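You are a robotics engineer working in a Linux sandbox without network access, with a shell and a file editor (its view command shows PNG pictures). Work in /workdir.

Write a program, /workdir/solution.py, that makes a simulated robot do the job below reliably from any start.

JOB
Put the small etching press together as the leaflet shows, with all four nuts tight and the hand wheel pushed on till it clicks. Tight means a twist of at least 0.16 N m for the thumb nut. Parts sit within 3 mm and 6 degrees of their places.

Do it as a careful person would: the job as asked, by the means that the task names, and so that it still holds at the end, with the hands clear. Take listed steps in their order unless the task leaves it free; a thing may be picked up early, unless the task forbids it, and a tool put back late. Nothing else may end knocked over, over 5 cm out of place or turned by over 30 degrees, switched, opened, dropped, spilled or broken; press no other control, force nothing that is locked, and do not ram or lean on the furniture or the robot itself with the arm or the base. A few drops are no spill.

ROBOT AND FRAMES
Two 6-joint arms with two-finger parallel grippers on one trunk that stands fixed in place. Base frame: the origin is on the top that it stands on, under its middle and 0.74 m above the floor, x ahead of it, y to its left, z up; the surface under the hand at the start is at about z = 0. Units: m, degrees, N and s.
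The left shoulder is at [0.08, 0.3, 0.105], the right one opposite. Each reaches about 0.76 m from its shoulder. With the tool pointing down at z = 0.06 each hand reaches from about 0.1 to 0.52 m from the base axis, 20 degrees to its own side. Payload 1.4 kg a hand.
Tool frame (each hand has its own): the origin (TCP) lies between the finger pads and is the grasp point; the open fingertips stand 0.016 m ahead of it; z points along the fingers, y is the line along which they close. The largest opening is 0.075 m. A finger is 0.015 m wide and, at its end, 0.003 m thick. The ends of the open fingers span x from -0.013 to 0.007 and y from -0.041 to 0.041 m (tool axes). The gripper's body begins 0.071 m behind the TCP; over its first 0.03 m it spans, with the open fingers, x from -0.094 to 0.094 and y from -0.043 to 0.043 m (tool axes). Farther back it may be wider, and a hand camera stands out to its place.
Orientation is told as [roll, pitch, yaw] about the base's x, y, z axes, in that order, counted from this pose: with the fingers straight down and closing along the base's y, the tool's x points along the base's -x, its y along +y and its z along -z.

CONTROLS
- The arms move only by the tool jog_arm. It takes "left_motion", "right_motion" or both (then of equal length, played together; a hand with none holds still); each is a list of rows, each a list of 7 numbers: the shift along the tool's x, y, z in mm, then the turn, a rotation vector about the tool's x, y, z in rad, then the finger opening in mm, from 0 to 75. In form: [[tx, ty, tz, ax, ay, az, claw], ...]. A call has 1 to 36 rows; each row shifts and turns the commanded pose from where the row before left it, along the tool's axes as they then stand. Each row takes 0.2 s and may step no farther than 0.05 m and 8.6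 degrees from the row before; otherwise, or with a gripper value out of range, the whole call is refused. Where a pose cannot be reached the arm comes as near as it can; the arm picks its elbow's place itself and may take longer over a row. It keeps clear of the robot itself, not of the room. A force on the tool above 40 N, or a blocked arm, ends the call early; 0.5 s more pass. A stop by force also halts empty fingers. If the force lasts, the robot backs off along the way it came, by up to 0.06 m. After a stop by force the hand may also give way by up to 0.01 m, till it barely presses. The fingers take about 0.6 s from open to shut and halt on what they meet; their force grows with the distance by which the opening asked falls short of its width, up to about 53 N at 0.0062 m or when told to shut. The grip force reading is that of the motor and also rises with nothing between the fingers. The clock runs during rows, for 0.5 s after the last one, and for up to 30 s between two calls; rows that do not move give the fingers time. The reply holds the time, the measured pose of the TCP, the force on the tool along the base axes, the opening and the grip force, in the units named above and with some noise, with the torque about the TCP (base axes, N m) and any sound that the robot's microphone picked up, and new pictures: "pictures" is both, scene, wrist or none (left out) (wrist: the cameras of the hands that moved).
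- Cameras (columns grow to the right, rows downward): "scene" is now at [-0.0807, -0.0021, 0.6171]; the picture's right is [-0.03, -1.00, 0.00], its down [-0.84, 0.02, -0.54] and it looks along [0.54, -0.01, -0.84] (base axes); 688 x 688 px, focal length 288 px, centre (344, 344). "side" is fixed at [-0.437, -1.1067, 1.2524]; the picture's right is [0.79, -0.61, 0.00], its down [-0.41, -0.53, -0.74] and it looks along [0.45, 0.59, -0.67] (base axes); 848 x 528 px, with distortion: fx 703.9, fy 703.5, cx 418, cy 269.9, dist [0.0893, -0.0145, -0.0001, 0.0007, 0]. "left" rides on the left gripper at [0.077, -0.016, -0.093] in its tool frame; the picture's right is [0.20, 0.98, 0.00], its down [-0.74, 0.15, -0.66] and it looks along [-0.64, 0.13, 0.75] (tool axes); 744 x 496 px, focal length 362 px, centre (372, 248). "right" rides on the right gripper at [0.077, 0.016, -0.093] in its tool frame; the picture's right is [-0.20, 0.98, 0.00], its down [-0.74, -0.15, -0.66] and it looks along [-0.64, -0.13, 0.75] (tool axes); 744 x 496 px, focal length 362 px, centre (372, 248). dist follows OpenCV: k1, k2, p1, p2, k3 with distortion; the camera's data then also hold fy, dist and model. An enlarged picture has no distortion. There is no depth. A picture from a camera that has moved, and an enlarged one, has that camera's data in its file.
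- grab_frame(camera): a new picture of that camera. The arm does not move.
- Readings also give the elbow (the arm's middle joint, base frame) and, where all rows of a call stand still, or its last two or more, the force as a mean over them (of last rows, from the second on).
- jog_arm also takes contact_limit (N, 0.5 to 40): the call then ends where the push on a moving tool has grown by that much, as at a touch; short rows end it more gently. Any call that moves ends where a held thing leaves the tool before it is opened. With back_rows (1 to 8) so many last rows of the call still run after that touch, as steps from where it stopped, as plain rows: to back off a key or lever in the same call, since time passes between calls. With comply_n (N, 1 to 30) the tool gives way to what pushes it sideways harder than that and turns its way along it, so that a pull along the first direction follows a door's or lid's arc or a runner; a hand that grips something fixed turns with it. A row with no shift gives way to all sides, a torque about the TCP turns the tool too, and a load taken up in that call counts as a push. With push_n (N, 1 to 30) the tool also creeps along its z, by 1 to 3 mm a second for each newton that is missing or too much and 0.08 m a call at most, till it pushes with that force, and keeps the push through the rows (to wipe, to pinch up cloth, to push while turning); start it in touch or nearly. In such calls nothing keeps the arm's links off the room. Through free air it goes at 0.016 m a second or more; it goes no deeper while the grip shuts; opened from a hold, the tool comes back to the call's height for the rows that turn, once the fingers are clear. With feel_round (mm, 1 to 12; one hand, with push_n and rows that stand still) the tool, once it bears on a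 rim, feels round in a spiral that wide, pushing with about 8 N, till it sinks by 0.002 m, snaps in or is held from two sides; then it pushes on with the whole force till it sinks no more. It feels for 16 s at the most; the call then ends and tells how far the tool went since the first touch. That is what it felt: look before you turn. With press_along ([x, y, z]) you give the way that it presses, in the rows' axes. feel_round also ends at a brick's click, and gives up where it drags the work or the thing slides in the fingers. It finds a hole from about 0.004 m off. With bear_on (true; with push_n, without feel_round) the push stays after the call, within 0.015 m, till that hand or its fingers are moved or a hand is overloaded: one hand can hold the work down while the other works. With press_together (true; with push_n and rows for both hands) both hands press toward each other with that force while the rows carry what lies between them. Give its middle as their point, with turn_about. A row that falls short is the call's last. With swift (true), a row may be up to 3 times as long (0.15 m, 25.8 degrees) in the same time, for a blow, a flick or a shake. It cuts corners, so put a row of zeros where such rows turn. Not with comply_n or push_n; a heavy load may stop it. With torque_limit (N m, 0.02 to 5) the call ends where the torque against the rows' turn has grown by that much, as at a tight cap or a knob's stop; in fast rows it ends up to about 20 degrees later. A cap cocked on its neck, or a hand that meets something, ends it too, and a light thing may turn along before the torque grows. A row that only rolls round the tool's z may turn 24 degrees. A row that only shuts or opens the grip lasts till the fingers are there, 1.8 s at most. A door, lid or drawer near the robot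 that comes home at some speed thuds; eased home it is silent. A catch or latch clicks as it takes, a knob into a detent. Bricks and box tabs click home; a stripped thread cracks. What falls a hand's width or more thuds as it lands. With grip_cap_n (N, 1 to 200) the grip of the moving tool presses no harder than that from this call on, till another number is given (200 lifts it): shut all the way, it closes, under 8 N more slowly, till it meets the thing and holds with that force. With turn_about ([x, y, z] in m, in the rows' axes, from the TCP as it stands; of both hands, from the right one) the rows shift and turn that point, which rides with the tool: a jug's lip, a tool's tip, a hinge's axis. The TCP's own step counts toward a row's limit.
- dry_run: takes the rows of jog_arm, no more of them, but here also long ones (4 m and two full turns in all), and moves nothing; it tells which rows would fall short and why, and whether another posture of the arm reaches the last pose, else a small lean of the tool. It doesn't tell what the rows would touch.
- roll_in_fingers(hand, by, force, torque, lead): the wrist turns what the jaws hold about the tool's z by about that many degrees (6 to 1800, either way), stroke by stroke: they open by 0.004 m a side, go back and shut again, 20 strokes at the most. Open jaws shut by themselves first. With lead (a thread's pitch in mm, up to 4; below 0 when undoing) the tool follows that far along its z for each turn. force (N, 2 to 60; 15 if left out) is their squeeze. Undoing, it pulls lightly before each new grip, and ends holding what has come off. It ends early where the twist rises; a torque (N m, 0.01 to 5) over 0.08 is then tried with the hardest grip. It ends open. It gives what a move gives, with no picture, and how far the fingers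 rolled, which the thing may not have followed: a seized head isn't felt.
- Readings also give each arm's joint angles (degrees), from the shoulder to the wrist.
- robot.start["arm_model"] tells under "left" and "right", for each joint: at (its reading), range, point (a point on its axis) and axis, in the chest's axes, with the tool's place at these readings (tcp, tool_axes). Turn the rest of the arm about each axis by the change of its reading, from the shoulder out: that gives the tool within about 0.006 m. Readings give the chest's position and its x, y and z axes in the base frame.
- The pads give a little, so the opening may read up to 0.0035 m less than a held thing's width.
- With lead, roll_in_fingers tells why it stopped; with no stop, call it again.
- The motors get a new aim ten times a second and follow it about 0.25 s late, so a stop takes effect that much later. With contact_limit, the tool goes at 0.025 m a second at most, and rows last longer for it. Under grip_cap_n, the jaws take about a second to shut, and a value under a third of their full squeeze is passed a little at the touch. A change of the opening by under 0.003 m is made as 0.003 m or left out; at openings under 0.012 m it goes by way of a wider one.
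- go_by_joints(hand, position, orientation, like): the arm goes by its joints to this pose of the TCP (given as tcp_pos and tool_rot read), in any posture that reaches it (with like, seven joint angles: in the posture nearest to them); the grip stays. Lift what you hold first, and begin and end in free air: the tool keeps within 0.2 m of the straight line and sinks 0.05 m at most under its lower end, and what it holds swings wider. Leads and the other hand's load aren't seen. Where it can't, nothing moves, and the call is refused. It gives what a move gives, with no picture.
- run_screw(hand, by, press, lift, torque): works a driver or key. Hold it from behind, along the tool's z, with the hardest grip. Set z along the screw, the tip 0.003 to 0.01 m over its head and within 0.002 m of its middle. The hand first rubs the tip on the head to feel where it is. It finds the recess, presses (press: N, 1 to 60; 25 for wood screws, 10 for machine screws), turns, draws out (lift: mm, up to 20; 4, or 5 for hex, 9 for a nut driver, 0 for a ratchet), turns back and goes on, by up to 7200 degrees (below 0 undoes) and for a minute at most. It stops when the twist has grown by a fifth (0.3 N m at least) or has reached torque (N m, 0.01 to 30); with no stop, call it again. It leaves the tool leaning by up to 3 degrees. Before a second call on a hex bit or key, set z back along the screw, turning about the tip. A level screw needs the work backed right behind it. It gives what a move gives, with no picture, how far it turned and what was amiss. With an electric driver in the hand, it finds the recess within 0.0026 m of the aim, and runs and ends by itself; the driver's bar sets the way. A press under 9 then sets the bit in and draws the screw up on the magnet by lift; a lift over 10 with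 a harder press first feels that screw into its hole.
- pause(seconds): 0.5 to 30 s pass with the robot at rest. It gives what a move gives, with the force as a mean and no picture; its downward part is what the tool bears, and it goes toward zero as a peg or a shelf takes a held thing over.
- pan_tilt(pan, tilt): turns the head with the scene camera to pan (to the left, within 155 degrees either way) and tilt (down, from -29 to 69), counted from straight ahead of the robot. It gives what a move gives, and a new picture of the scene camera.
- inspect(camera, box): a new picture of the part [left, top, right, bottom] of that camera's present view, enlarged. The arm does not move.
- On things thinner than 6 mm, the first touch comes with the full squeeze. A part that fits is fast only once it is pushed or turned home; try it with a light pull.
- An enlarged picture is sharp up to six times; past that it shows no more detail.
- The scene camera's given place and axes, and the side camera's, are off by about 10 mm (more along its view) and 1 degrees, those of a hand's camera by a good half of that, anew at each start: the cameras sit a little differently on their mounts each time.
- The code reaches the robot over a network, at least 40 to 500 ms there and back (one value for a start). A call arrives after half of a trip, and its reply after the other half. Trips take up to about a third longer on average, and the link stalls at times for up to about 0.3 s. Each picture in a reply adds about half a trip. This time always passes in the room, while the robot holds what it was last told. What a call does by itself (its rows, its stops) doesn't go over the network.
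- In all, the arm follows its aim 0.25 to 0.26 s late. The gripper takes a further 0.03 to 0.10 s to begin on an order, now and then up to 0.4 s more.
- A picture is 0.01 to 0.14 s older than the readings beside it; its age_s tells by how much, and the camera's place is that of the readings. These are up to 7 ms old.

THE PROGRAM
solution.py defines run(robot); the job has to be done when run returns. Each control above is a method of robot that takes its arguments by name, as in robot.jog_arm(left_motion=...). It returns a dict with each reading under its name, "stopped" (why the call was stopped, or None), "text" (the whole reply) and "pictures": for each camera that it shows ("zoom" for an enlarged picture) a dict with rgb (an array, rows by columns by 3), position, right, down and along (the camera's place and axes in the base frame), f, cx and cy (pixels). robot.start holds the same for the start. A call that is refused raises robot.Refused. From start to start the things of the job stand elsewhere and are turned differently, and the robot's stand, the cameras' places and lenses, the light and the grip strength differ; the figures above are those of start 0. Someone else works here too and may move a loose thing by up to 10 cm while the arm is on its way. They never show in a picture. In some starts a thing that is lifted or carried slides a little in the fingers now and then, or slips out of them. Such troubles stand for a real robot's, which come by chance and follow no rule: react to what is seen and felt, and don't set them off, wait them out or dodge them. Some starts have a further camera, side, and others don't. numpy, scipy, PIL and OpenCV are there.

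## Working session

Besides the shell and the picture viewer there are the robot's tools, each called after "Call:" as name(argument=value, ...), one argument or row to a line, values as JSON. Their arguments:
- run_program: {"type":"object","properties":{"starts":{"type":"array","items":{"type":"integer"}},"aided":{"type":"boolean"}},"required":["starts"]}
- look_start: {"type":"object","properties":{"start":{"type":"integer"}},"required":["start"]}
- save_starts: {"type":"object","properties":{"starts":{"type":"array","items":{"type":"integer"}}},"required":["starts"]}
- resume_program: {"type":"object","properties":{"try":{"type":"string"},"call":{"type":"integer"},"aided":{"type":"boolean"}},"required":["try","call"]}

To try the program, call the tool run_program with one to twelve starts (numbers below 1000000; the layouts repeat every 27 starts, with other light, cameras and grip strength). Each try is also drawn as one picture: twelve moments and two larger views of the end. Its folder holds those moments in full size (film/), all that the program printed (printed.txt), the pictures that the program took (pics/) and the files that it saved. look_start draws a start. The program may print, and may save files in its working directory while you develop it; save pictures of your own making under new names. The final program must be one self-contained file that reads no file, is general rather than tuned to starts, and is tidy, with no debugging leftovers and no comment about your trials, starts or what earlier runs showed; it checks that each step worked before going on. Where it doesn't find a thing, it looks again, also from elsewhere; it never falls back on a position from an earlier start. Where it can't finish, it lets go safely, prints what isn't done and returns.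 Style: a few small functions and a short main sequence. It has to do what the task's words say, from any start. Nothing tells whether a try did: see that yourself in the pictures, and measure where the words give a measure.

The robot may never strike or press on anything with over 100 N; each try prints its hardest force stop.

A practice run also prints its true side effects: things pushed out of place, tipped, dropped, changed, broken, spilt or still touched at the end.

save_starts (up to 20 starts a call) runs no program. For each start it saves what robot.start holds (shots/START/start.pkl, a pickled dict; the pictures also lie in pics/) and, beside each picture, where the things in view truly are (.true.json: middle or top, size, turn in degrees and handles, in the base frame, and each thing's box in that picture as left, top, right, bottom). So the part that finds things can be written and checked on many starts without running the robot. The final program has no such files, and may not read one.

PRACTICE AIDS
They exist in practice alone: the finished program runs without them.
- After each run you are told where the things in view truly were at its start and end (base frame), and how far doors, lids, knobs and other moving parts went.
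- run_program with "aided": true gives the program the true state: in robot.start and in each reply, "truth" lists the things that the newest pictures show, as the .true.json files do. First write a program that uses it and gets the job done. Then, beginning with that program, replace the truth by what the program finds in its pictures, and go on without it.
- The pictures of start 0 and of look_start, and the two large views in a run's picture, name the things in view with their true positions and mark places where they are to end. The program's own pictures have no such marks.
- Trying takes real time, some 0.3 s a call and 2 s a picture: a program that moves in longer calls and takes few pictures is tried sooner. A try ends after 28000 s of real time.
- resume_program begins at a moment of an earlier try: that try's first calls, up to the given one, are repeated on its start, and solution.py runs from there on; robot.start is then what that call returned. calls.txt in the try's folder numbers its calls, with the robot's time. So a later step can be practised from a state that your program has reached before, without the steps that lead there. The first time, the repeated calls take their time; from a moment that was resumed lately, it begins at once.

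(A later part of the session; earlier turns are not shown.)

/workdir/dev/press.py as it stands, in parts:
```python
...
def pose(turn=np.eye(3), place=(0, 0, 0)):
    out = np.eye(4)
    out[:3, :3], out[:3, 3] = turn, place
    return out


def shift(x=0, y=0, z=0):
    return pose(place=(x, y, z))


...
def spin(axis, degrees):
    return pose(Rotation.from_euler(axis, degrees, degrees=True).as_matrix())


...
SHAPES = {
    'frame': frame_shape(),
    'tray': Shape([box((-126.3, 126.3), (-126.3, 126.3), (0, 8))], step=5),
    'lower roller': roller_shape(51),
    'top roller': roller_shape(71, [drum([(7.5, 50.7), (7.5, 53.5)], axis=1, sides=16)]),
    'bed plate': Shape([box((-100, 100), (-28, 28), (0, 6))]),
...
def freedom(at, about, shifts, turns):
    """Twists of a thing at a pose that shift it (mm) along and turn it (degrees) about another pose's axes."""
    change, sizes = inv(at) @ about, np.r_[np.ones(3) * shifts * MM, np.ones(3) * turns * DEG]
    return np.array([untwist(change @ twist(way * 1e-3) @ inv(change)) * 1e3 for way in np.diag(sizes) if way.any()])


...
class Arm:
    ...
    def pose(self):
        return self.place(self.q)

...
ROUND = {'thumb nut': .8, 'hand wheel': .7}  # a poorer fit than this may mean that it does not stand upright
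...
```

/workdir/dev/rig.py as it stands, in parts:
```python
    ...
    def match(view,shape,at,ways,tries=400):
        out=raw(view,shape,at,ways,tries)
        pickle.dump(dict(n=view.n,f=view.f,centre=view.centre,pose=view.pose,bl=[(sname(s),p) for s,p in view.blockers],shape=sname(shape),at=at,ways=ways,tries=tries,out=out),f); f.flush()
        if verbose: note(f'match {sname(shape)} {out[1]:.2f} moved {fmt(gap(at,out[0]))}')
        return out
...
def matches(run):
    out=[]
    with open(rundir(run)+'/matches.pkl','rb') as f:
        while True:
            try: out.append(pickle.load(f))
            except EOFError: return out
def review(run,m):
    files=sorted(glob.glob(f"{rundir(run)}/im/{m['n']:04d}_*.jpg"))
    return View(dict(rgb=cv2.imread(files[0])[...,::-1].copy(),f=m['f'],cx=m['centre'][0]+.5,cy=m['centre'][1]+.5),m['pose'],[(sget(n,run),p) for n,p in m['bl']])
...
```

```bash
cd /workdir/dev; cat p_6part.py
```

```text
# ---------------------------------------------------------------- taking and laying in

class Part(NamedTuple):
    name: str
    side: str
    seat: np.ndarray  # in the frame
    grips: list  # in the part: the one for mounting it, then makeshifts
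    width: float  # mm, between the fingers
    clear: float  # over the seat: where it clears the frame,
    rim: float  # where it meets its guides,
    slack: float  # and where it may be let go
    turns: int = 2  # in how many turns about its z it looks the same
    force: float = 200
    aim: tuple = (0, 0, 0)  # mm off the seat in the frame, against the way it drifts as it goes in

    @property
    def shape(self):
        return SHAPES[self.name]

    @property
    def grip(self):
        return self.grips[0]

    @property
    def properly(self):
        """The same part without the makeshift grips, but for those that set it upright."""
        return self._replace(grips=[self.grip] + [grip for grip in self.grips if grip[2, 2] > -.7])

    @property
    def guided(self):
        return self.rim > .01


def across(height, depth, leans):
    """Grips across a round part, at these angles to its axis; the steep ones are for a part that has tipped over."""
    return [pinch(0, 0, height, 0, lean) @ shift(z=depth) for lean in leans]


LOWER_ROLLER = Part('lower roller', 'left', shift(z=.0245), [pinch(0, .0095, -.004, -90, 13)], 28, .1, .066, .014)
BED = Part('bed plate', 'left', shift(z=.0385), [pinch(.054, 0, -.002, 0, 8)], 56, .078, .004, .002, aim=(.5, .3, 0))
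FELT = Part('felt', 'right', shift(z=.0445), [pinch(.047, 0, -.001, 0)], 52, .07, .001, .007, force=12, aim=(0, .3, 0))
TOP_ROLLER = Part('top roller', 'left', shift(z=.0625), [pinch(0, .002 * y, -.004, -90 * y, 10) for y in (1, -1)],
                  28, .064, .028, .004, turns=1)
BARS = [Part('bearing bar', 'right', shift(0, y, .0775), [pinch(0, 0, .002, 0, 8)], 16, .044, .022, .004, aim=(x, 0, 0))
        for y, x in ((.041, .7), (-.041, .2))]
NUTS = [Part('thumb nut', 'right', shift(x, y, .0875),
             across(.009, .0045, (0, -15, 15, -30, 30, -57, 57)) + across(.0065, .003, (-143, 143)),
             22.6, .032, .0125, .0085, turns=24) for y in (.041, -.041) for x in (.026, -.026)]
WHEEL = Part('hand wheel', 'left', shift(0, .0535, .0625) @ spin('x', -90) @ spin('z', -90),
             across(.0225, .008, [-35]) + across(.0225, .0055, (0, -15, 15, 35, -57, 57)) + across(.021, .003, (-143, 143)),
             56, .05, .0175, .005, turns=24, aim=(0, 0, 1.7))


def holds(arm, part):
    return arm.claw == 0 and abs(arm.width - part.width) < 4


def turned(part, at):
    return [at @ spin('z', 360 * k / part.turns) for k in range(part.turns)]


def see_lying(job, arm, part, at, spread):
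    """A part's pose in a new picture; round parts may lie in any way."""
    def fit(guess):
        ways = np.vstack([freedom(guess, guess, (6, 6, 1.5), turns), freedom(guess, view.pose, 2, .7)])
        return match(view, part.shape, guess, ways * spread, int(300 * spread ** 2) + 100)
    view, turns = arm.view([(job.built, job.frame_for(arm))]), (3, 3, 0) if part.turns > 2 else (.7, .7, 4)
    seen, score = fit(at)
    if part.turns > 2 and spread > 1 and score < .95:
        seen, score = best([(seen, score + .03)] + [fit(guess) for guess in ways_to_lie(part.shape, at)])
        seen = seen @ spin('z', yaw_of(inv(seen) @ at))
    if score < .5:
        raise Trouble(f'the {part.name} is not where it was')
    return seen


def see_held(arm, view, part):
    at = arm.pose @ arm.held
    seen, score = match(view, part.shape, at, freedom(at, arm.pose, (2, .4, 2), (.7, 4, .7)), 200)
    if score < .3:
        raise Trouble(f'the {part.name} is not seen in the fingers')
    arm.held = inv(arm.pose) @ seen
    view.blockers.append((part.shape, seen))


def slant(part, grip):
    """By how many degrees a grip differs from the one for mounting."""
    return norm(gap(part.grip, grip)[3:]) / DEG


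def well_held(arm, part):
    """Whether a part sits straight enough in the fingers, and not so deep that they would land before it."""
    return slant(part, inv(arm.held)) < 12 and gap(part.grip, inv(arm.held))[2] > -4 * MM


def off_rim(job, at, radius):
    """A pose moved to that side of a tray's rim on which a part that seems to overlap it must lie."""
    for tray in job.trays:
        place = apply(inv(tray), at[:3, 3])[:2]
        axis, beyond = np.abs(place).argmax(), np.abs(place).max() - .124
        at = shift(*tray[:3, axis] * np.sign(place[axis] * beyond) * max(radius - abs(beyond), 0)) @ at
    return at


def grips(job, arm, part, at):
    """The turns of a part and grips on it with their merit, best first: room for the hand in an easy posture."""
    def rate(turn, grip):
        tool = at @ turn @ grip
        askew = (max(10 * tool[2, 2] + 7.9, 0) + max(8 * abs(tool[2, 1]) - 1.2, 0)) * (part.turns > 2)
        if askew > .8:  # the hand or a fingertip would meet the table
            return turn, grip, -np.inf
        failed = sum(norm(gap(tool, other) / (.03, .03, .03, .5, .5, .5)) < 1 for other in job.tried)
        space = min(room(posts, apply(beside @ turn @ grip, hand)).min(), .008)
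        return turn, grip, 100 * space - askew - arm.strain(tool) - min(slant(part, grip) / 40, 1) - .5 * failed
    half, posts, beside = part.width / 2 + 6, job.posts(), off_rim(job, at, .013)
    hand = MM * np.array(box((-10, -6, 6), np.linspace(-half - 3, half + 3, 17), (13,)) +
                         box((-27, 7), (-half - 6, half + 6), (-13,)) + box((-55, 7), (-half - 6, half + 6), (-44,)) +
                         box((-90, -45, 0, 50, 95), (-43, 0, 43), (-75,)))
    return sorted((rate(turn, grip) for turn in turned(part, np.eye(4)) for grip in part.grips), key=lambda it: -it[2])


def gets_at(job, arm, tool, margin=.012):
    """Whether the hand can come down to a noted pose without meeting the robot, even a little nearer its shoulder."""
    inward = (arm.points[0] - tool[:3, 3]) * (1, 1, 0)
    tool = shift(*inward / norm(inward) * margin) @ job.offset(arm) @ tool
    return arm.clears([shift(z=.07) @ tool @ shift(x=.02), *(shift(z=z) @ tool for z in (.04, .02, -margin / 2))])


def best_grip(job, arm, part, at):
    options = [option for option in grips(job, arm, part, at) if option[2] > -np.inf]
    for margin, (turn, grip, _) in itertools.product((.012, .004), options[:60]):
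        if gets_at(job, arm, at @ turn @ grip, margin):
            return turn, grip
    job.tried += [at] * 2
    raise Trouble(f'the {arm.side} hand does not get at the {part.name}')


def size_up(job, arm, part, at):
    """Hover over a part till it is clear how it lies; gives its pose, turned to suit, and the grip for it."""
    for _ in range(4):
        turn, grip = best_grip(job, arm, part, at)
        job.tried.append(at @ turn @ grip)
        at = job.offset(arm) @ at
        arm.travel(shift(z=.07) @ at @ turn @ grip @ shift(x=.02), HIGH)
        seen = see_lying(job, arm, part, at, 2.5)
        note('SIZE', part.name, fmt(untwist(seen)), 'tilt', round(np.arccos(min(seen[2, 2], 1)) / DEG), 'slant', round(slant(part, grip)))
        if seen[:3, 2] @ at[:3, 2] > .98:
            return seen @ turn, grip
        at = inv(job.offset(arm)) @ seen
        job.tried.pop()
    raise Trouble(f'it is not clear how the {part.name} lies')


def way_up(at):
    """The turn about a part's y, along which the fingers close, that brings its z nearest to straight up."""
    return spin('y', np.arctan2(at[2, 0], at[2, 2]) / DEG)


def take(job, arm, part, at):
    """Pick a part up; leaves its pose in the tool with the arm."""
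    def look():
        nonlocal seen
        seen = see_lying(job, arm, part, seen, 1)
        return seen @ up @ shift(z=.018)
    opening = min(part.width + 11, 75)
    job.use(arm).grip(opening)
    seen, grip = size_up(job, arm, part, at)
    up = way_up(seen)
    arm.held = inv(grip) @ up
    arm.travel(along(seen @ up, .025) @ seen @ grip, min(seen[2, 3] + .07, HIGH))
    arm.steer(look, 1.5 * MM, 5)
    for gain in (1, 1.5):
        height = arm.miss(seen @ up)[2]
        if not -3 * MM < height < MM:
            arm.line(along(seen @ up, -gain * height) @ arm.pose, .003, False)
    note('GRASP', part.name, fmt(arm.miss(seen @ up)))
    arm.held = shift(y=-(inv(arm.pose) @ seen)[1, 3]) @ inv(arm.pose) @ seen
    arm.grip(0, part.force)
    if not holds(arm, part) or arm.width > part.width + .7:
        arm.grip(opening)
        raise Trouble(f'the fingers do not close on the {part.name} alone')
    job.tried.pop()
    arm.line(along(seen @ up, .03) @ arm.pose)
    see_held(arm, arm.view(), part)
    note('HELD', fmt(gap(inv(grip), arm.held)))


def hover(job, arm, part):
    """Go over a part's seat; gives the seat, turned as it suits the arm."""
    frame = job.frame_for(arm)
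    seat = min(turned(part, part.seat), key=lambda at: arm.strain(frame @ at @ shift(z=part.rim) @ inv(arm.held)))
    above = frame @ seat @ shift(z=part.clear) @ inv(arm.held)
    job.use(arm).travel(above, max(above[2, 3], .125))
    job.brought = part
    return seat


def lay_in(job, arm, part):
    """Aim the held part at its guides and feel it down them; where it lands on their rim, try again."""
    def look(height, aim=part.aim):
        view = arm.view()
        see_held(arm, view, part)
        return job.see_frame(arm, view) @ shift(*MM * np.array(aim)) @ seat @ shift(z=height)
    seat, near = hover(job, arm, part), part.rim + .0045
    goal = arm.steer(lambda: look(part.clear), 3.5 * MM, 3) @ shift(z=-part.clear)
    for x, y in [(0, 0), (0, 0), (.6, 0), (-.6, 0), (0, .5), (0, -.5), (1.1, .3), (-1.1, -.3), (.6, -.5), (-.6, .5)]:
        arm.slide(goal, near + .006, .006, arm.miss(goal)[2] > near)
        goal = arm.steer(lambda: look(near) @ shift(x * MM, y * MM), .7 * MM) @ shift(z=-near)
        if part.seat[2, 3] > .07:
            arm.dip(arm.miss(goal)[2] - part.rim + .004)
        arm.lower(goal)
        miss = arm.miss(look(0, (0, 0, 0)))
        note('LOW', part.name, fmt(miss))
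        if miss[2] < part.slack and norm(miss[:2]) < (6 if part.guided else 1.2) * MM:
            return
    raise Trouble(f'the {part.name} does not go in')


def let_go(arm, part, away):
    arm.relax()
    arm.grip(min(part.width + 12, 75))
    arm.line(away @ arm.pose, free=False)


def free_spot(job, part, rest, users):
    """A pose in the open at which a part suits these users (an arm and the part with its grips), the last one most."""
    def space(at):
        beyond = max(arm.distance(at) for arm, _ in users) - .45
        return min(room(posts, apply(at, spine)).min() - half.min(), .025) - max(beyond, 0)

    def plan(at):
        choices = [(arm, *grips(job, arm, it._replace(turns=min(it.turns, 8)), at)[0]) for arm, it in users]
        merit = sum(choice[3] for choice in choices) - 3 * abs(users[-1][0].distance(at) - .23)
        return merit, at, [(arm, at @ turn @ grip) for arm, turn, grip, _ in choices]
    posts = np.vstack([job.posts(), *((x, y, .002, z) for x, y, z in job.clutter)])
    posts[posts[:, 3] > .05, 2] += .015
    half = np.abs(part.shape.corners[:, :2]).max(0)
    spine = np.outer(np.linspace(-1, 1, 5), [*half - half.min(), 0])
    grid = box(np.arange(.14, .36, .01), np.arange(-.42, .42, .01), range(0, 360 // min(part.turns, 8), 45))
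    spots = np.array([flat(x, y, 0, yaw) for x, y, yaw in grid])
    spaces = np.array([space(at) for at in spots])
    spots = np.random.default_rng(0).permutation(spots[spaces > spaces.max() - .003])[:160]
    plans = sorted((plan(at @ rest) for at in spots), key=lambda it: -it[0])
    return next((at for _, at, tools in plans[:40] if all(gets_at(job, *tool) for tool in tools)), plans[0][1])


def resting(arm, part):
    """How a held part can be left: upright, or on its side if it is held upside down.

    Where the hand cannot lean that far, the part counts as held less steeply and falls the rest of the way.
    """
    lean = np.arctan2(-arm.held[0, 2], -arm.held[2, 2]) / DEG
    tip = 90 * np.sign(lean) * (abs(lean) > 100)
    most = 47 if tip and part.name == 'hand wheel' else 37
    fall = lean - tip - np.clip(lean - tip, -most, most)
    arm.held = shift(z=.011) @ spin('y', -fall) @ shift(z=-.011) @ arm.held
    return part.shape.laid(spin('y', tip))


def put_down(job, arm, part, takers=()):
    """Set a held part down in the open, where the takers can get at it; gives its pose."""
    rest = resting(arm, part)
    held = part._replace(grips=[inv(arm.held)], turns=part.turns if rest[2, 2] > .5 else 1)
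    spot = free_spot(job, held, rest, [(arm, held), *takers])
    goal, up = job.offset(arm) @ spot @ grips(job, arm, held, spot)[0][0], way_up(rest)
    note('PUT', fmt(untwist(goal)))
    job.use(arm).travel(shift(z=.02) @ goal @ inv(arm.held), HIGH)
    arm.held = arm.held @ up
    arm.lower(goal @ up)
    at = inv(job.offset(arm)) @ upright(arm.pose @ arm.held, goal[2, 3]) @ inv(up)
    let_go(arm, part, shift(z=.05))
    return at


def see_seat(job, arm, part, spread=1):
    """Where the part lies in the frame, and how well it is seen there."""
    view = arm.view()
    frame = job.see_frame(arm, view)
    view.blockers.append((job.built, frame))
    seat = frame @ part.seat
    seen, score = match(view, part.shape, seat, freedom(seat, seat, (2, 2, 3), (1, 1, 2)) * spread, 400 * spread ** 2)
    return inv(frame) @ seen, score


def seated(part, at, height=.0035):
    miss = untwist(inv(part.seat) @ at)
    return norm(miss[:2]) < (2.5 if part.guided else 1.8) * MM and abs(miss[2]) < height and norm(miss[3:]) < 4 * DEG
```

```bash
cd /workdir/dev; cat p_7nut.py p_8wheel.py p_9main.py; cat flip1.py full.py
```

```text
# ---------------------------------------------------------------- the thumb nuts

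SNUG = .38  # N m as read, of which about .1 is the wrist's friction


def stroke_poses(arm, part, height):
    """Tool poses round a nut at this height over its seat: clockwise as far as the wrist rolls, and bearing down."""
    stud = upright(arm.frame, arm.frame[2, 3]) @ part.seat
    out = stud[:2, 3] - arm.points[0, :2]
    middle = np.arctan2(out[1], out[0]) / DEG - yaw_of(stud)
    helix = np.linspace((108, max(height, 0)), (-108, max(height - .004, 0)), 30)
    return [stud @ pinch(0, 0, .0065 + z, middle + turn) for turn, z in helix]


def twist_on(arm):
    """Turn on in small steps; tells whether the twist stays at a tight nut's."""
    twists = [0]
    while len(twists) < (16 if max(twists) > .2 else 7) and abs(arm.q[5]) < 113 * DEG and min(twists[-2:]) < SNUG:
        arm.send([arm.solve(arm.chain(arm.command)[0] @ spin('z', 2), arm.command)])
        twists.append(arm.reply[arm.side + '_moment'][2])
    note('TWIST', twists, round(arm.width, 1), round(arm.q[5] / DEG, 1))
    arm.relax()
    return min(twists[-2:]) >= SNUG


def stroke(arm, part, height):
    """Take a new grip on a nut and turn it; tells whether it came tight."""
    poses = stroke_poses(arm, part, height)
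    back = [arm.joints(pose(at[:3, :3], poses[0][:3, 3])) for at in poses]
    arm.follow(back[np.argmin([abs(q[5] - arm.q[5]) for q in back])::-1])
    arm.approach(poses[0])
    arm.grip(0)
    try:
        with contextlib.suppress(Trouble):
            arm.follow([arm.joints(at) for at in poses[1:]], False, torque_limit=.18 if height < .0025 else .35)
        return holds(arm, part) and bool(arm.reply['stopped']) and twist_on(arm)
    finally:
        arm.grip(36)


def tighten(job, arm, part):
    """Turn a nut down its stud, stroke by stroke, till it bears on the bar and is tight."""
    arm.relax()
    arm.grip(36)
    arm.held, tight = np.eye(4), False
    for _ in range(22):
        arm.reset()
        at, score = see_seat(job, arm, part)
        miss = gap(part.seat, at)
        note('NUT', fmt(miss), round(score, 2), tight)
        if score < .5 or norm(miss[:2]) > 3 * MM:
            raise Trouble('the thumb nut is not on its stud')
        if tight and miss[2] < 2 * MM:
            return
        tight = stroke(arm, part, miss[2])
    raise Trouble('a thumb nut does not get tight')


# ---------------------------------------------------------------- the hand wheel

def back_up(job):
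    """Set the right hand's fingertips against the far cheek."""
    def look():
        return job.see_frame(arm, arm.view()) @ shift(y=-.008) @ touch
    arm, touch = job.right, pinch(0, -.0505, .056, 90, 55)
    arm.grip(36)
    arm.held = np.eye(4)
    arm.travel(job.frame_for(arm) @ shift(y=-.03) @ touch, HIGH)
    arm.steer(look, 3 * MM, 3)
    arm.line(arm.frame @ shift(y=.002) @ touch, .003, False)


def press_together(job, rest, forces):
    """Both hands push along the shaft with these forces, each joint led as far as its softness asks."""
    rows = {}
    for arm, q, sign in zip(job.arms, rest, (-1, 1)):
        give = arm.chain(q + arm.errors[:6])[1][:3].T @ job.frame[:3, 1] * sign / STIFFNESS
        rows[arm.side + '_motion'], steps = arm.rows([q + give * force for force in forces])
        arm.command = steps[-1]
    reply = job.robot.jog_arm(**rows)
    for arm in job.arms:
        arm.read(reply)
    return reply


def push_home(job):
    """Push the wheel harder and harder against the other hand, till it clicks."""
    back_up(job)
    rest = [arm.q for arm in job.arms]
    for force in range(3, 46, 3):
        reply = press_together(job, rest, np.linspace(force - 3, force, 5)[1:])
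        clicked = any(sound in reply.get('heard', '') for sound in ('snap', 'click'))
        stopped = reply['stopped'] or 'out of reach' in reply['text']
        note('PUSH', force, reply['left_ft_force'], reply['right_ft_force'], reply.get('heard'))
        if clicked or stopped:
            break
    if stopped:
        for arm in job.arms:
            arm.lose_track()
    else:
        press_together(job, rest, np.linspace(force, 0, force // 2 + 2)[1:])
    if clicked:
        job.left.relax()
        job.left.grip(WHEEL.width + 12)
    job.right.line(shift(*job.frame[:3, 1] * -.03) @ job.right.pose, free=False)
    job.right.park()
    if not clicked:
        raise Trouble('the hand wheel does not click')


# ---------------------------------------------------------------- the job

def share_out(job):
    """Where the frame had to stand off to one side, the arm on that side lays in every part but the wheel."""
    def give(part):
        turn_round = part is TOP_ROLLER and side != part.side
        return part._replace(side=side, grips=part.grips[::-1] if turn_round else part.grips)
    if not -.075 < job.frame[1, 3] < .03:
        side = 'left' if job.frame[1, 3] > 0 else 'right'
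        job.todo = [part if part is WHEEL else give(part) for part in job.todo]


def left_in_frame(job, arm, part):
    """The pose of a part that was brought to the frame and is not seen anywhere else."""
    if job.brought is part and len(job.loose[part.name]) < sum(other.name == part.name for other in job.todo):
        arm.held = inv(part.grip)
        hover(job, arm, part)
        at, score = see_seat(job, arm, part, 3)
        note('LEFT IN', fmt(gap(part.seat, at)), round(score, 2))
        return at if score > .65 else None


def at_hand(job, arm, at):
    """Whether a place is nearer to this arm than to the other, or else within easy reach and clear of the pole."""
    return arm.distance(at) < max(job.other(arm).distance(at), .43 * (at[0, 3] > .15))


def fetcher(job, arm, part, at):
    """The arm that takes a part from where it lies. After two failures there, the other has a turn if it reaches."""
    first, second = (arm, job.other(arm)) if at_hand(job, arm, at) else (job.other(arm), arm)
    failures = sum(norm(gap(at, tool)[:2]) < .07 for tool in job.tried)
    return second if failures % 4 > 1 and grips(job, second, part, at)[0][2] > -2 else first


def fetch(job, arm, part):
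    """Take a part up, unless it turns out to sit in its place already; the other arm brings what is too far."""
    other = job.other(arm)
    if not holds(other, part):
        at = left_in_frame(job, arm, part)
        if at is None:
            if job.busy and not all(at_hand(job, arm, at) for at in job.loose[part.name][:1]):
                survey(job)
            at = seek(job, part.name)
        elif seated(part, at, part.slack if part.name == 'thumb nut' else .003):
            return False
        else:
            at = inv(job.offset(arm)) @ arm.frame @ at
        if fetcher(job, arm, part, at) is other:
            take(job, other, part._replace(grips=[*part.grips[1:], part.grip]) if part is WHEEL else part, at)
    if holds(other, part):
        at = put_down(job, other, part, [(arm, part.properly)])
    take(job, arm, part, at)
    return True


def regrip(job, arm, part, doubtful):
    """Set a part down and take it anew until it sits right in the fingers, which also turns a tipped one up."""
    for _ in range(4):
        if well_held(arm, part) and not doubtful:
            return
        take(job, arm, part.properly, put_down(job, arm, part, [(arm, part.properly)]))
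        doubtful = False
    raise Trouble(f'the {part.name} does not come straight into the fingers')


def mount(job):
    """Bring the next part to its seat, make it fast, and see that it sits right."""
    part = job.todo[0]
    arm = getattr(job, part.side)
    still_held = holds(arm, part)
    if still_held or fetch(job, arm, part):
        regrip(job, arm, part, still_held)
        lay_in(job, arm, part)
        if part is WHEEL:
            push_home(job)
    if part.name == 'thumb nut':
        tighten(job, arm, part)
    let_go(arm, part, along(job.frame @ part.seat, min(part.clear, .06)))
    at, score = see_seat(job, arm, part)
    note('SEAT', part.name, fmt(gap(part.seat, at)), round(score, 2), tr(robot_log, part.name), tr(robot_log, 'press frame'))
    if score < .5 or not seated(part, at):
        raise Trouble(f'the {part.name} does not sit right')
    job.built = job.built.plus(part.shape, at)
    job.todo, job.tried = job.todo[1:], []


def withdraw(job):
    """After trouble: take the hands back and up, with the part if it is still held."""
    for arm in job.arms:
        arm.adrift = True
        with contextlib.suppress(Trouble):
            arm.relax()
            if job.todo and holds(arm, job.todo[0]):
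                arm.line(along(arm.pose @ arm.held, .025) @ arm.pose, free=False)
            elif arm.claw == 0:
                arm.grip(min(arm.width + 12, 75))
            arm.line(shift(z=max(HIGH - arm.pose[2, 3], 0)) @ arm.pose, free=False)


def persist(step, job):
    """Do a step; after trouble, look at everything anew and try again."""
    for attempt in range(8):
        try:
            if attempt:
                withdraw(job)
                survey(job)
            return step(job)
        except (Trouble, job.robot.Refused) as trouble:
            print(f'{trouble}; looking again')
            note('TROUBLE', trouble)
            last = trouble
    raise Trouble(last)


def wake(job):
    """Let each hand's camera measure its own place, then look at the table."""
    for arm in job.arms:
        for outward in (15, 0, 35):
            arm.park(outward)
            if arm.find_fingers():
                break
    survey(job)


def clear_hands(job):
    """Set down what is still held, and park both arms."""
    withdraw(job)
    for arm in job.arms:
        if job.todo and holds(arm, job.todo[0]):
            put_down(job, arm, job.todo[0])
        arm.park()


def run(robot):
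    job = Job(robot, [LOWER_ROLLER, BED, FELT, TOP_ROLLER, *BARS, *NUTS, WHEEL])
    try:
        persist(wake, job)
        persist(place_frame, job)
        share_out(job)
        while job.todo:
            persist(mount, job)
        print('The press is put together.')
    except Trouble as trouble:
        print(f"Stopped: {trouble}. Not done: {', '.join(part.name for part in job.todo)}.")
    with contextlib.suppress(Trouble):
        persist(clear_hands, job)
"""dev: tips parts over on purpose, then lets the program set them upright"""
import sys; sys.path.insert(0,'/workdir/dev')
from rig import *
def state(job,name,tag):
    for a in job.arms: a.park()
    job.busy=None; head_view(job.robot,job.arms); T={}
    for n,_,_,r in load_log('.')[-3:]:
        for t in r.get('truth') or []:
            if t['name']==name: T[tuple(t['centre'])]=t['tilt']
    note('TRUE',tag,name,T); print(tag,T)
def dump(job,arm,part,at,how):
    mid=.009 if part.name=='thumb nut' else .0225; foot=part.shape.foot(at)
    take(job,arm,part._replace(grips=across(mid,.004,(-36,36))),at)
    over=shift(z=mid)@spin('y',180)@shift(z=-mid)
    if how=='tip':
        goal=max((part.shape.laid(spin('z',t)@spin('y',50*np.sign(-arm.held[0,2])),foot) for t in range(0,360,30)),key=lambda g:-arm.strain(g@inv(arm.held)))
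    else:
        arm.held=arm.held@over; side=put_down(job,arm,part)@over
        if how=='side': return
        take(job,arm,part._replace(grips=across(mid,.004,(-123,123))),side)
        goal=max((part.shape.laid(spin('z',t)@spin('y',160*np.sign(-arm.held[0,2])),foot) for t in range(0,360,30)),key=lambda g:-arm.strain(g@inv(arm.held)))
    arm.travel(shift(z=.004)@job.offset(arm)@goal@inv(arm.held),HIGH); let_go(arm,part,shift(z=.05))
def right_it(job):
    part=job.todo[0]; arm=getattr(job,part.side); still=holds(arm,part)
    if still or fetch(job,arm,part): regrip(job,arm,part,still)
    print('  held',fmt(gap(inv(part.grip),arm.held)),'call',job.robot.n)
def run(robot):
    robot=hook(robot); job=Job(robot,[WHEEL,*NUTS,LOWER_ROLLER, BED, FELT, TOP_ROLLER, *BARS]); k=int(os.getcwd().split('start')[1])%2
    persist(wake,job); persist(place_frame,job); save(job,'placed'); rest=job.todo[5:]
    for part,how in [[(NUTS[0],'flip'),(WHEEL,'tip'),(NUTS[0],'side')],[(WHEEL,'flip'),(NUTS[0],'flip')]][k]:
        job.todo=([WHEEL,*NUTS] if part is WHEEL else [*NUTS,WHEEL])+rest
        try:
            survey(job); places=job.loose[part.name]; at=places.pop(int(np.argmin([abs(job.right.distance(a)-.28) for a in places])))
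            dump(job,job.right,part,at,how); state(job,part.name,'dumped '+how); survey(job); places=job.loose[part.name]
            true=[t for _,_,_,r in load_log('.')[-3:] for t in r.get('truth') or [] if t['name']==part.name and t['tilt']>10]
            if true: places.sort(key=lambda a:norm(a[:2,3]-true[0]['centre'][:2]))
            print('  noted',[(a[:2,3]*1e3).round().tolist() for a in places]); job.tried=[]
            persist(right_it,job); arm=getattr(job,part.side)
            put_down(job,arm,part); state(job,part.name,'after')
        except Trouble as e: print('FAILED',e); clear_hands(job)
import sys; sys.path.insert(0,'/workdir/dev')
from rig import *
def run(robot):
    robot=hook(robot); snapshots()
    P.run(robot); report(P.last_job)
```

```bash
cd /workdir/dev; cat hs.py; cat rig.py; cat ov.py; ls ../runs
```

```text
"""scores of the held part at the HELD and LOW notes"""
import re,glob,collections,numpy as np
D=collections.defaultdict(list); W=[]
for f in sorted(glob.glob('/workdir/runs/03[047]_*/notes.txt')):
    last={}; name=None
    for l in open(f):
        m=re.match(r'(\d+) match (.*) ([01]\.\d\d) moved',l)
        if m: last[m[2]]=float(m[3])
        m=re.match(r'(\d+) GRASP (.*?) \[',l)
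        if m: name=m[2]
        m=re.match(r'(\d+) (HELD|LOW) ',l)
        if m and name in last: D[name,m[2]].append((last[name],f.split('/')[3][1:].replace('_start','.')+'@'+m[1]))
        m=re.match(r'(\d+) TWIST \[.*\] ([\d.]+) ',l)
        if m: W.append(float(m[2]))
for k,v in sorted(D.items()): v.sort(); print(k,len(v),'median',v[len(v)//2][0],' '.join(f'{a}({b})' for a,b in v[:(14 if 'nut' in k[0] else 3)]))
print('twist widths',min(W),max(W))
"""dev wrapper: logging, overlays of matches, state snapshots"""
import sys, os, pickle, time, glob, importlib.util, shutil
import numpy as np, cv2
from kin import Log, load_log, rundir
if os.getcwd().startswith('/workdir/runs/'):
    shutil.copy('/workdir/dev/press.py','press.py'); sys.path.insert(0,os.getcwd())
import press as P
from press import *
NAME={id(v):k for k,v in SHAPES.items()}
def draw(view,items,scale=2,crop=None):
    im=cv2.resize((255*(view.rgb/255.)**.6).astype(np.uint8),None,fx=scale,fy=scale,interpolation=cv2.INTER_CUBIC); U=[]
    for sh,M in items:
        E,u,n,w=view.outline(sh,M); U.append(u)
        for p,r in zip(u,w): cv2.circle(im,tuple(int(v) for v in ((p+.5)*scale-.5)*16),14,(255,0,0) if r>.5 else (0,255,0),-1,cv2.LINE_AA,4)
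    if crop is not None and sum(map(len,U)):
        U=np.vstack(U)*scale; a=np.maximum(U.min(0)-crop,0).astype(int); b=(U.max(0)+crop).astype(int); im=im[a[1]:b[1],a[0]:b[0]]
    return im
SEEN={}
def sname(sh):
    if id(sh) in NAME: return NAME[id(sh)]
    if id(sh) not in SEEN:
        SEEN[id(sh)]=(f'shape{len(SEEN)}',sh); os.makedirs('shapes',exist_ok=True)
        pickle.dump(sh,open(f'shapes/{SEEN[id(sh)][0]}.pkl','wb'))
    return SEEN[id(sh)][0]
def sget(n,run): return SHAPES[n] if n in SHAPES else pickle.load(open(f'{rundir(run)}/shapes/{n}.pkl','rb'))
def hook(robot,verbose=True):
    robot=Log(robot); raw=P.match; f=open('matches.pkl','wb'); init=P.View.__init__
    def vinit(self,picture,*a,**k): init(self,picture,*a,**k); self.n=robot.n
    def match(view,shape,at,ways,tries=400):
        out=raw(view,shape,at,ways,tries)
        pickle.dump(dict(n=view.n,f=view.f,centre=view.centre,pose=view.pose,bl=[(sname(s),p) for s,p in view.blockers],shape=sname(shape),at=at,ways=ways,tries=tries,out=out),f); f.flush()
        if verbose: note(f'match {sname(shape)} {out[1]:.2f} moved {fmt(gap(at,out[0]))}')
        return out
    follow=P.Arm.follow
    def fol(self,path,*a,**k):
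        try: follow(self,path,*a,**k)
        finally: note('   follow miss',fmt(gap(self.place(path[-1]),self.pose)),'dq',np.degrees(self.q-path[-1]).round(2),'bias',np.degrees(self.bias).round(1))
    P.Arm.follow=fol
    P.match=match; P.View.__init__=vinit; P.robot_log=robot; P.note=note; P.fmt=fmt; P.tr=tr
    return robot
def note(*a):
    with open('notes.txt','a') as f: print(P.robot_log.n,*a,file=f)
def truth_survey(job,noise=.008):
    """stand-in for the scene survey"""
    th={}; rng=np.random.default_rng(1)
    for t in job.robot.start['truth']: th[t['name'],tuple(t['centre'])]=t
    job.trays=[]; job.loose={}
    for t in th.values():
        x,y,z=t['centre']; x,y=np.array([x,y])+rng.normal(size=2)*noise; n=t['name'].replace(' pad',''); yaw=t.get('yaw',0)
        if n=='press frame': job.frame=flat(x,y,0,yaw+180)
        elif 'tray' in n: job.trays.append(flat(x,y,0,yaw))
        elif n in SHAPES:
            z={'lower roller':z,'top roller':z,'bed plate':z-.003,'felt':z-.002,'bearing bar':z,'thumb nut':z-.007,'hand wheel':z-.0145}[n]
            job.loose.setdefault(n,[]).append(flat(x+.01*(n=='top roller'),y,z,yaw+180))
def matches(run):
    out=[]
    with open(rundir(run)+'/matches.pkl','rb') as f:
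        while True:
            try: out.append(pickle.load(f))
            except EOFError: return out
def review(run,m):
    files=sorted(glob.glob(f"{rundir(run)}/im/{m['n']:04d}_*.jpg"))
    return View(dict(rgb=cv2.imread(files[0])[...,::-1].copy(),f=m['f'],cx=m['centre'][0]+.5,cy=m['centre'][1]+.5),m['pose'],[(sget(n,run),p) for n,p in m['bl']])
class Pick(pickle.Pickler):
    def persistent_id(s,o): return 'robot' if isinstance(o,Log) else 'S'+NAME[id(o)] if id(o) in NAME else None
def save(job,tag):
    with open(f'state_{tag}.pkl','wb') as f: Pick(f).dump(job)
    print(f'== {tag}: call {job.robot.n} clock {max(a.reply["clock"] for a in job.arms)}')
def load(robot,run,tag):
    class Un(pickle.Unpickler):
        def persistent_load(s,k): return robot if k=='robot' else SHAPES[k[1:]]
    return Un(open(f'{rundir(run)}/state_{tag}.pkl','rb')).load()
def fmt(d): return f'[{d[0]*1e3:.1f} {d[1]*1e3:.1f} {d[2]*1e3:.1f} | {d[3]/DEG:.1f} {d[4]/DEG:.1f} {d[5]/DEG:.1f}]'
def tr(robot,name): return [(t['centre'],t['yaw'],t['tilt']) for t in robot.__dict__.get('truth') or [] if name in t['name']]
def txt(r): return [l for l in r['text'].split('\n') if not l.startswith(('clock','left_','right_','chest','head','left joints','right joints'))]
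def rebuilt(job):
    old=job.built; job.built=copy.copy(SHAPES['frame']); job.built.planes=job.built.planes+old.planes[len(job.built.planes):]
def tiles(job):
    sc=View(job.robot.start['pictures']['scene']); out=[]
    for y in (.36,-.03,-.42):
        u=np.clip(sc.pixels(np.array([.26,y,0])),115,688-115).round()
        out.append(job.robot.inspect(camera='scene',box=[int(v) for v in (*(u-115),*(u+115))]))
    return out
def fake_survey(job,noise=.006):
    for arm in job.arms: arm.park()
    job.busy=None; first=job.frame is None
    th={(t['name'],tuple(t['centre'])):t for r in [job.robot.start]*first+tiles(job) for t in r.get('truth') or []}
    rng=np.random.default_rng(job.robot.n); job.trays=[]; job.loose={}
    note('TRUTH',[(t['name'],t['centre'],t.get('yaw'),t.get('tilt')) for t in th.values() if 'tray' not in t['name'] and 'yaw' in t])
    fr=[flat(*t['centre'][:2],0,t['yaw']+180) for t in th.values() if t['name']=='press frame'][0]
    if first or norm(gap(job.frame,fr)[:2])>.02: job.frame_moved(fr)
    for t in th.values():
        x,y,z=t['centre']; l=apply(inv(fr),t['centre']); x,y=np.array([x,y])+rng.normal(size=2)*noise; n=t['name'].replace(' pad',''); yaw=t.get('yaw',0)
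        if 'tray' in n: job.trays.append(flat(x,y,0,yaw))
        elif n in SHAPES and not(abs(l[0])<.1 and abs(l[1])<.055):
            z={'lower roller':z,'top roller':z,'bed plate':z-.003,'felt':z-.002,'bearing bar':z,'thumb nut':z-.007,'hand wheel':z-.0145}[n]
            at=flat(x,y,z,yaw+180)
            job.loose.setdefault(n,[]).append(at@shift(y=-.01*(n=='top roller')))
def fake_seek(job,name):
    fake_survey(job)
    if not job.loose.get(name): raise Trouble(f'no {name} is to be seen')

def report(job):
    """truth of the parts in the frame (aided only)"""
    sc=View(job.robot.pan_tilt(pan=0,tilt=57)['pictures']['scene']); u=sc.pixels(job.frame[:3,3]+(0,0,.04))
    r=job.robot.inspect(camera='scene',box=[int(v) for v in (*(u-65),*(u+65))]); T=[t for t in r.get('truth') or [] if 'yaw' in t]
    fr=[flat(*t['centre'][:2],0,t['yaw']+180) for t in T if t['name']=='press frame']
    if not fr: return
    out=[]
    for t in T:
        l=apply(inv(fr[0]),t['centre'])*1e3
        if abs(l[0])<110 and abs(l[1])<90 and t['name']!='press frame': out.append(f"{t['name'][:9]} {l[0]:.1f},{l[1]:.1f},{l[2]:.1f}"+(f" y{(t['yaw']-yaw_of(fr[0])+90)%180-90:.1f}" if t['name'][:3] in('bed','fel','bea') else ''))
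    print('END','; '.join(out)); note('END','; '.join(out))
def snapshots(extra=None):
    raw=P.persist
    def persist(step,job):
        if extra: extra(step,job)
        raw(step,job); tag=step.__name__+(str(11-len(job.todo)) if step is P.mount else '')
        with open(f'state_{tag}.pkl','wb') as f: Pick(f).dump(job)
        note('STATE',tag,max(a.reply["clock"] for a in job.arms)); P.last_job=job
    P.persist=persist
"""ov.py RUN n: overhead of the three tiles that end at call n, with truth of nuts"""
from rig import *; from plot import grid
def table_of(run,n):
    L={k:r for k,_,_,r in load_log(rundir(run)) if n-2<=k<=n}; V=[]; T={}
    for k,r in L.items():
        p=dict(r['pictures']['zoom']); p['rgb']=cv2.imread(f'{rundir(run)}/im/{k:04d}_zoom.jpg')[...,::-1].copy(); V.append(View(p))
        for t in r.get('truth') or []: T[t['name'],tuple(t['centre'])]=t
    return Overhead(V),list(T.values())
if __name__=='__main__':
    ims=[]
    for a in sys.argv[1:]:
        run,n=a.split('@'); t,T=table_of(run,int(n)); im=np.ascontiguousarray((255*(t.rgb/255.)**.7).astype(np.uint8))
        for x in T:
            if 'nut' in x['name'] and x['centre'][2]<.05: print(a,x['centre'],x.get('tilt')); cv2.circle(im,tuple(int(v) for v in t.pixels(np.array(x['centre']))),30,(255,0,0),1)
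        ims.append(np.ascontiguousarray(im[:,620:]))
    grid(ims,2)
001_start0
003_start0
004_start0
005_start0
006_start0
007_start0
008_start3
009_start3
010_start3
011_start3
012_start3
013_start0
013_start1
013_start5
014_start3
015_start3
016_start3
017_start3
018_start3
019_start3
020_start3
021_start3
022_start3
023_start3
024_start3
025_start3
026_start0
026_start1
026_start2
026_start4
026_start5
026_start6
027_start28
027_start29
027_start30
027_start32
027_start33
027_start34
027_start35
027_start36
027_start37
027_start38
027_start39
027_start40
028_start2
028_start5
028_start6
028_start7
028_start8
028_start9
029_start5
030_start59
030_start63
030_start64
030_start65
030_start66
030_start67
031_start90
031_start91
031_start93
031_start94
032_start81
032_start82
032_start84
032_start85
032_start87
032_start88
033_start14
033_start15
033_start16
033_start17
033_start18
033_start19
034_start41
034_start42
034_start43
034_start46
035_start41
036_start41
037_start20
037_start21
037_start22
037_start23
037_start24
037_start25
038_start26
038_start50
039_start0
039_start1
```

```bash
cd /workdir/dev; cat > hf.py <<'E'
"""held round parts: upright against flipped"""
from rig import *; import re
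for d in sorted(glob.glob('/workdir/runs/03[479]_*')):
    run=d.split('/')[-1][1:].replace('_start','.'); 
    if not os.path.exists(d+'/notes.txt'): continue
    ns=[int(l.split()[0]) for l in open(d+'/notes.txt') if ' HELD ' in l]
    out=[]
    for m in matches(run):
        if m['n'] in ns and m['shape'] in ROUND:
            v=review(run,m); sh=SHAPES[m['shape']]; mid=.009 if 'nut' in m['shape'] else .0225
            over=shift(z=mid)@spin('y',180)@shift(z=-mid)
            tool=v.blockers[0][1]; r=[]
            for at in (m['at'],m['at']@over):
                r.append(match(v,sh,at,freedom(at,tool,(2,.4,2),(.7,4,.7)),200)[1])
            ang=np.degrees(np.arccos(m['at'][:3,2]@(lambda e:e/norm(e))(v.pose[:3,3]-m['at'][:3,3])))
            out.append(f"{m['shape'][:1]}{m['n']}({ang:.0f}):{r[0]:.2f}/{r[1]:.2f}")
    print(run,' '.join(out))
E
time python3 hf.py
```

```text
34.41 t365(35):0.89/0.53 t489(34):0.83/0.52 t631(34):0.88/0.51 t761(34):0.96/0.54 h924(32):0.83/0.67 h952(7):0.90/0.69
34.42 t317(34):0.96/0.62 t348(32):0.58/0.40 t482(34):0.91/0.50 t512(32):0.60/0.43 t675(35):0.88/0.53 t708(31):0.64/0.49 t841(34):0.98/0.66 t873(32):0.64/0.49 h1007(31):0.86/0.63 h1038(7):0.90/0.68
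34.43 t593(34):1.00/0.58 t622(32):0.67/0.56 t752(34):0.98/0.48 t785(33):0.65/0.54 t916(34):0.85/0.45 t946(33):0.66/0.54 t1072(34):0.93/0.44 t1101(33):0.74/0.49 h1227(31):0.88/0.69 h1256(5):0.89/0.70
34.46 t515(34):0.99/0.54 t645(34):0.66/0.50 t779(33):0.74/0.47 t914(34):0.86/0.49 h1053(31):0.89/0.69 h1086(6):0.85/0.68
37.20 t478(32):0.96/0.61 t509(35):0.98/0.48 t646(32):0.98/0.55 t675(34):0.94/0.49 t801(32):0.97/0.58 t839(34):0.78/0.42 t972(33):0.89/0.52 t1004(35):0.93/0.52 h1128(30):0.88/0.74 h1158(6):0.89/0.69
37.21 t401(35):0.91/0.59 t524(34):0.95/0.62 t656(35):0.78/0.58 t780(35):0.86/0.56 h910(32):0.87/0.72 h940(6):0.83/0.65
37.22 t463(35):0.86/0.50 t587(35):0.97/0.46 t707(36):0.98/0.52 t827(36):0.98/0.46 h963(33):0.87/0.66 h994(10):0.89/0.68
37.23 t371(36):0.90/0.60 t498(36):0.84/0.63 t622(36):0.90/0.59 t756(37):0.60/0.44
37.24 t401(32):0.93/0.44 t532(33):0.93/0.46 t672(33):0.90/0.47 t798(33):0.83/0.47 h933(30):0.82/0.65 h961(7):0.88/0.69
37.25 t415(37):0.81/0.62 t544(36):0.90/0.63 t667(37):0.96/0.58 t794(36):0.96/0.51 h923(34):0.87/0.70 h1053(35):0.86/0.71 h1088(7):0.90/0.70
39.0 t95(4):0.88/0.60 t126(81):0.91/0.71 t161(35):0.94/0.48 h199(4):0.88/0.66 h251(16):0.83/0.64 h286(8):0.86/0.64 t333(3):1.00/0.92 t389(25):0.89/0.44
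39.1 h116(5):0.88/0.68 t166(5):0.92/0.73
real	0m16.200s
user	0m23.391s
sys	0m0.685s
```

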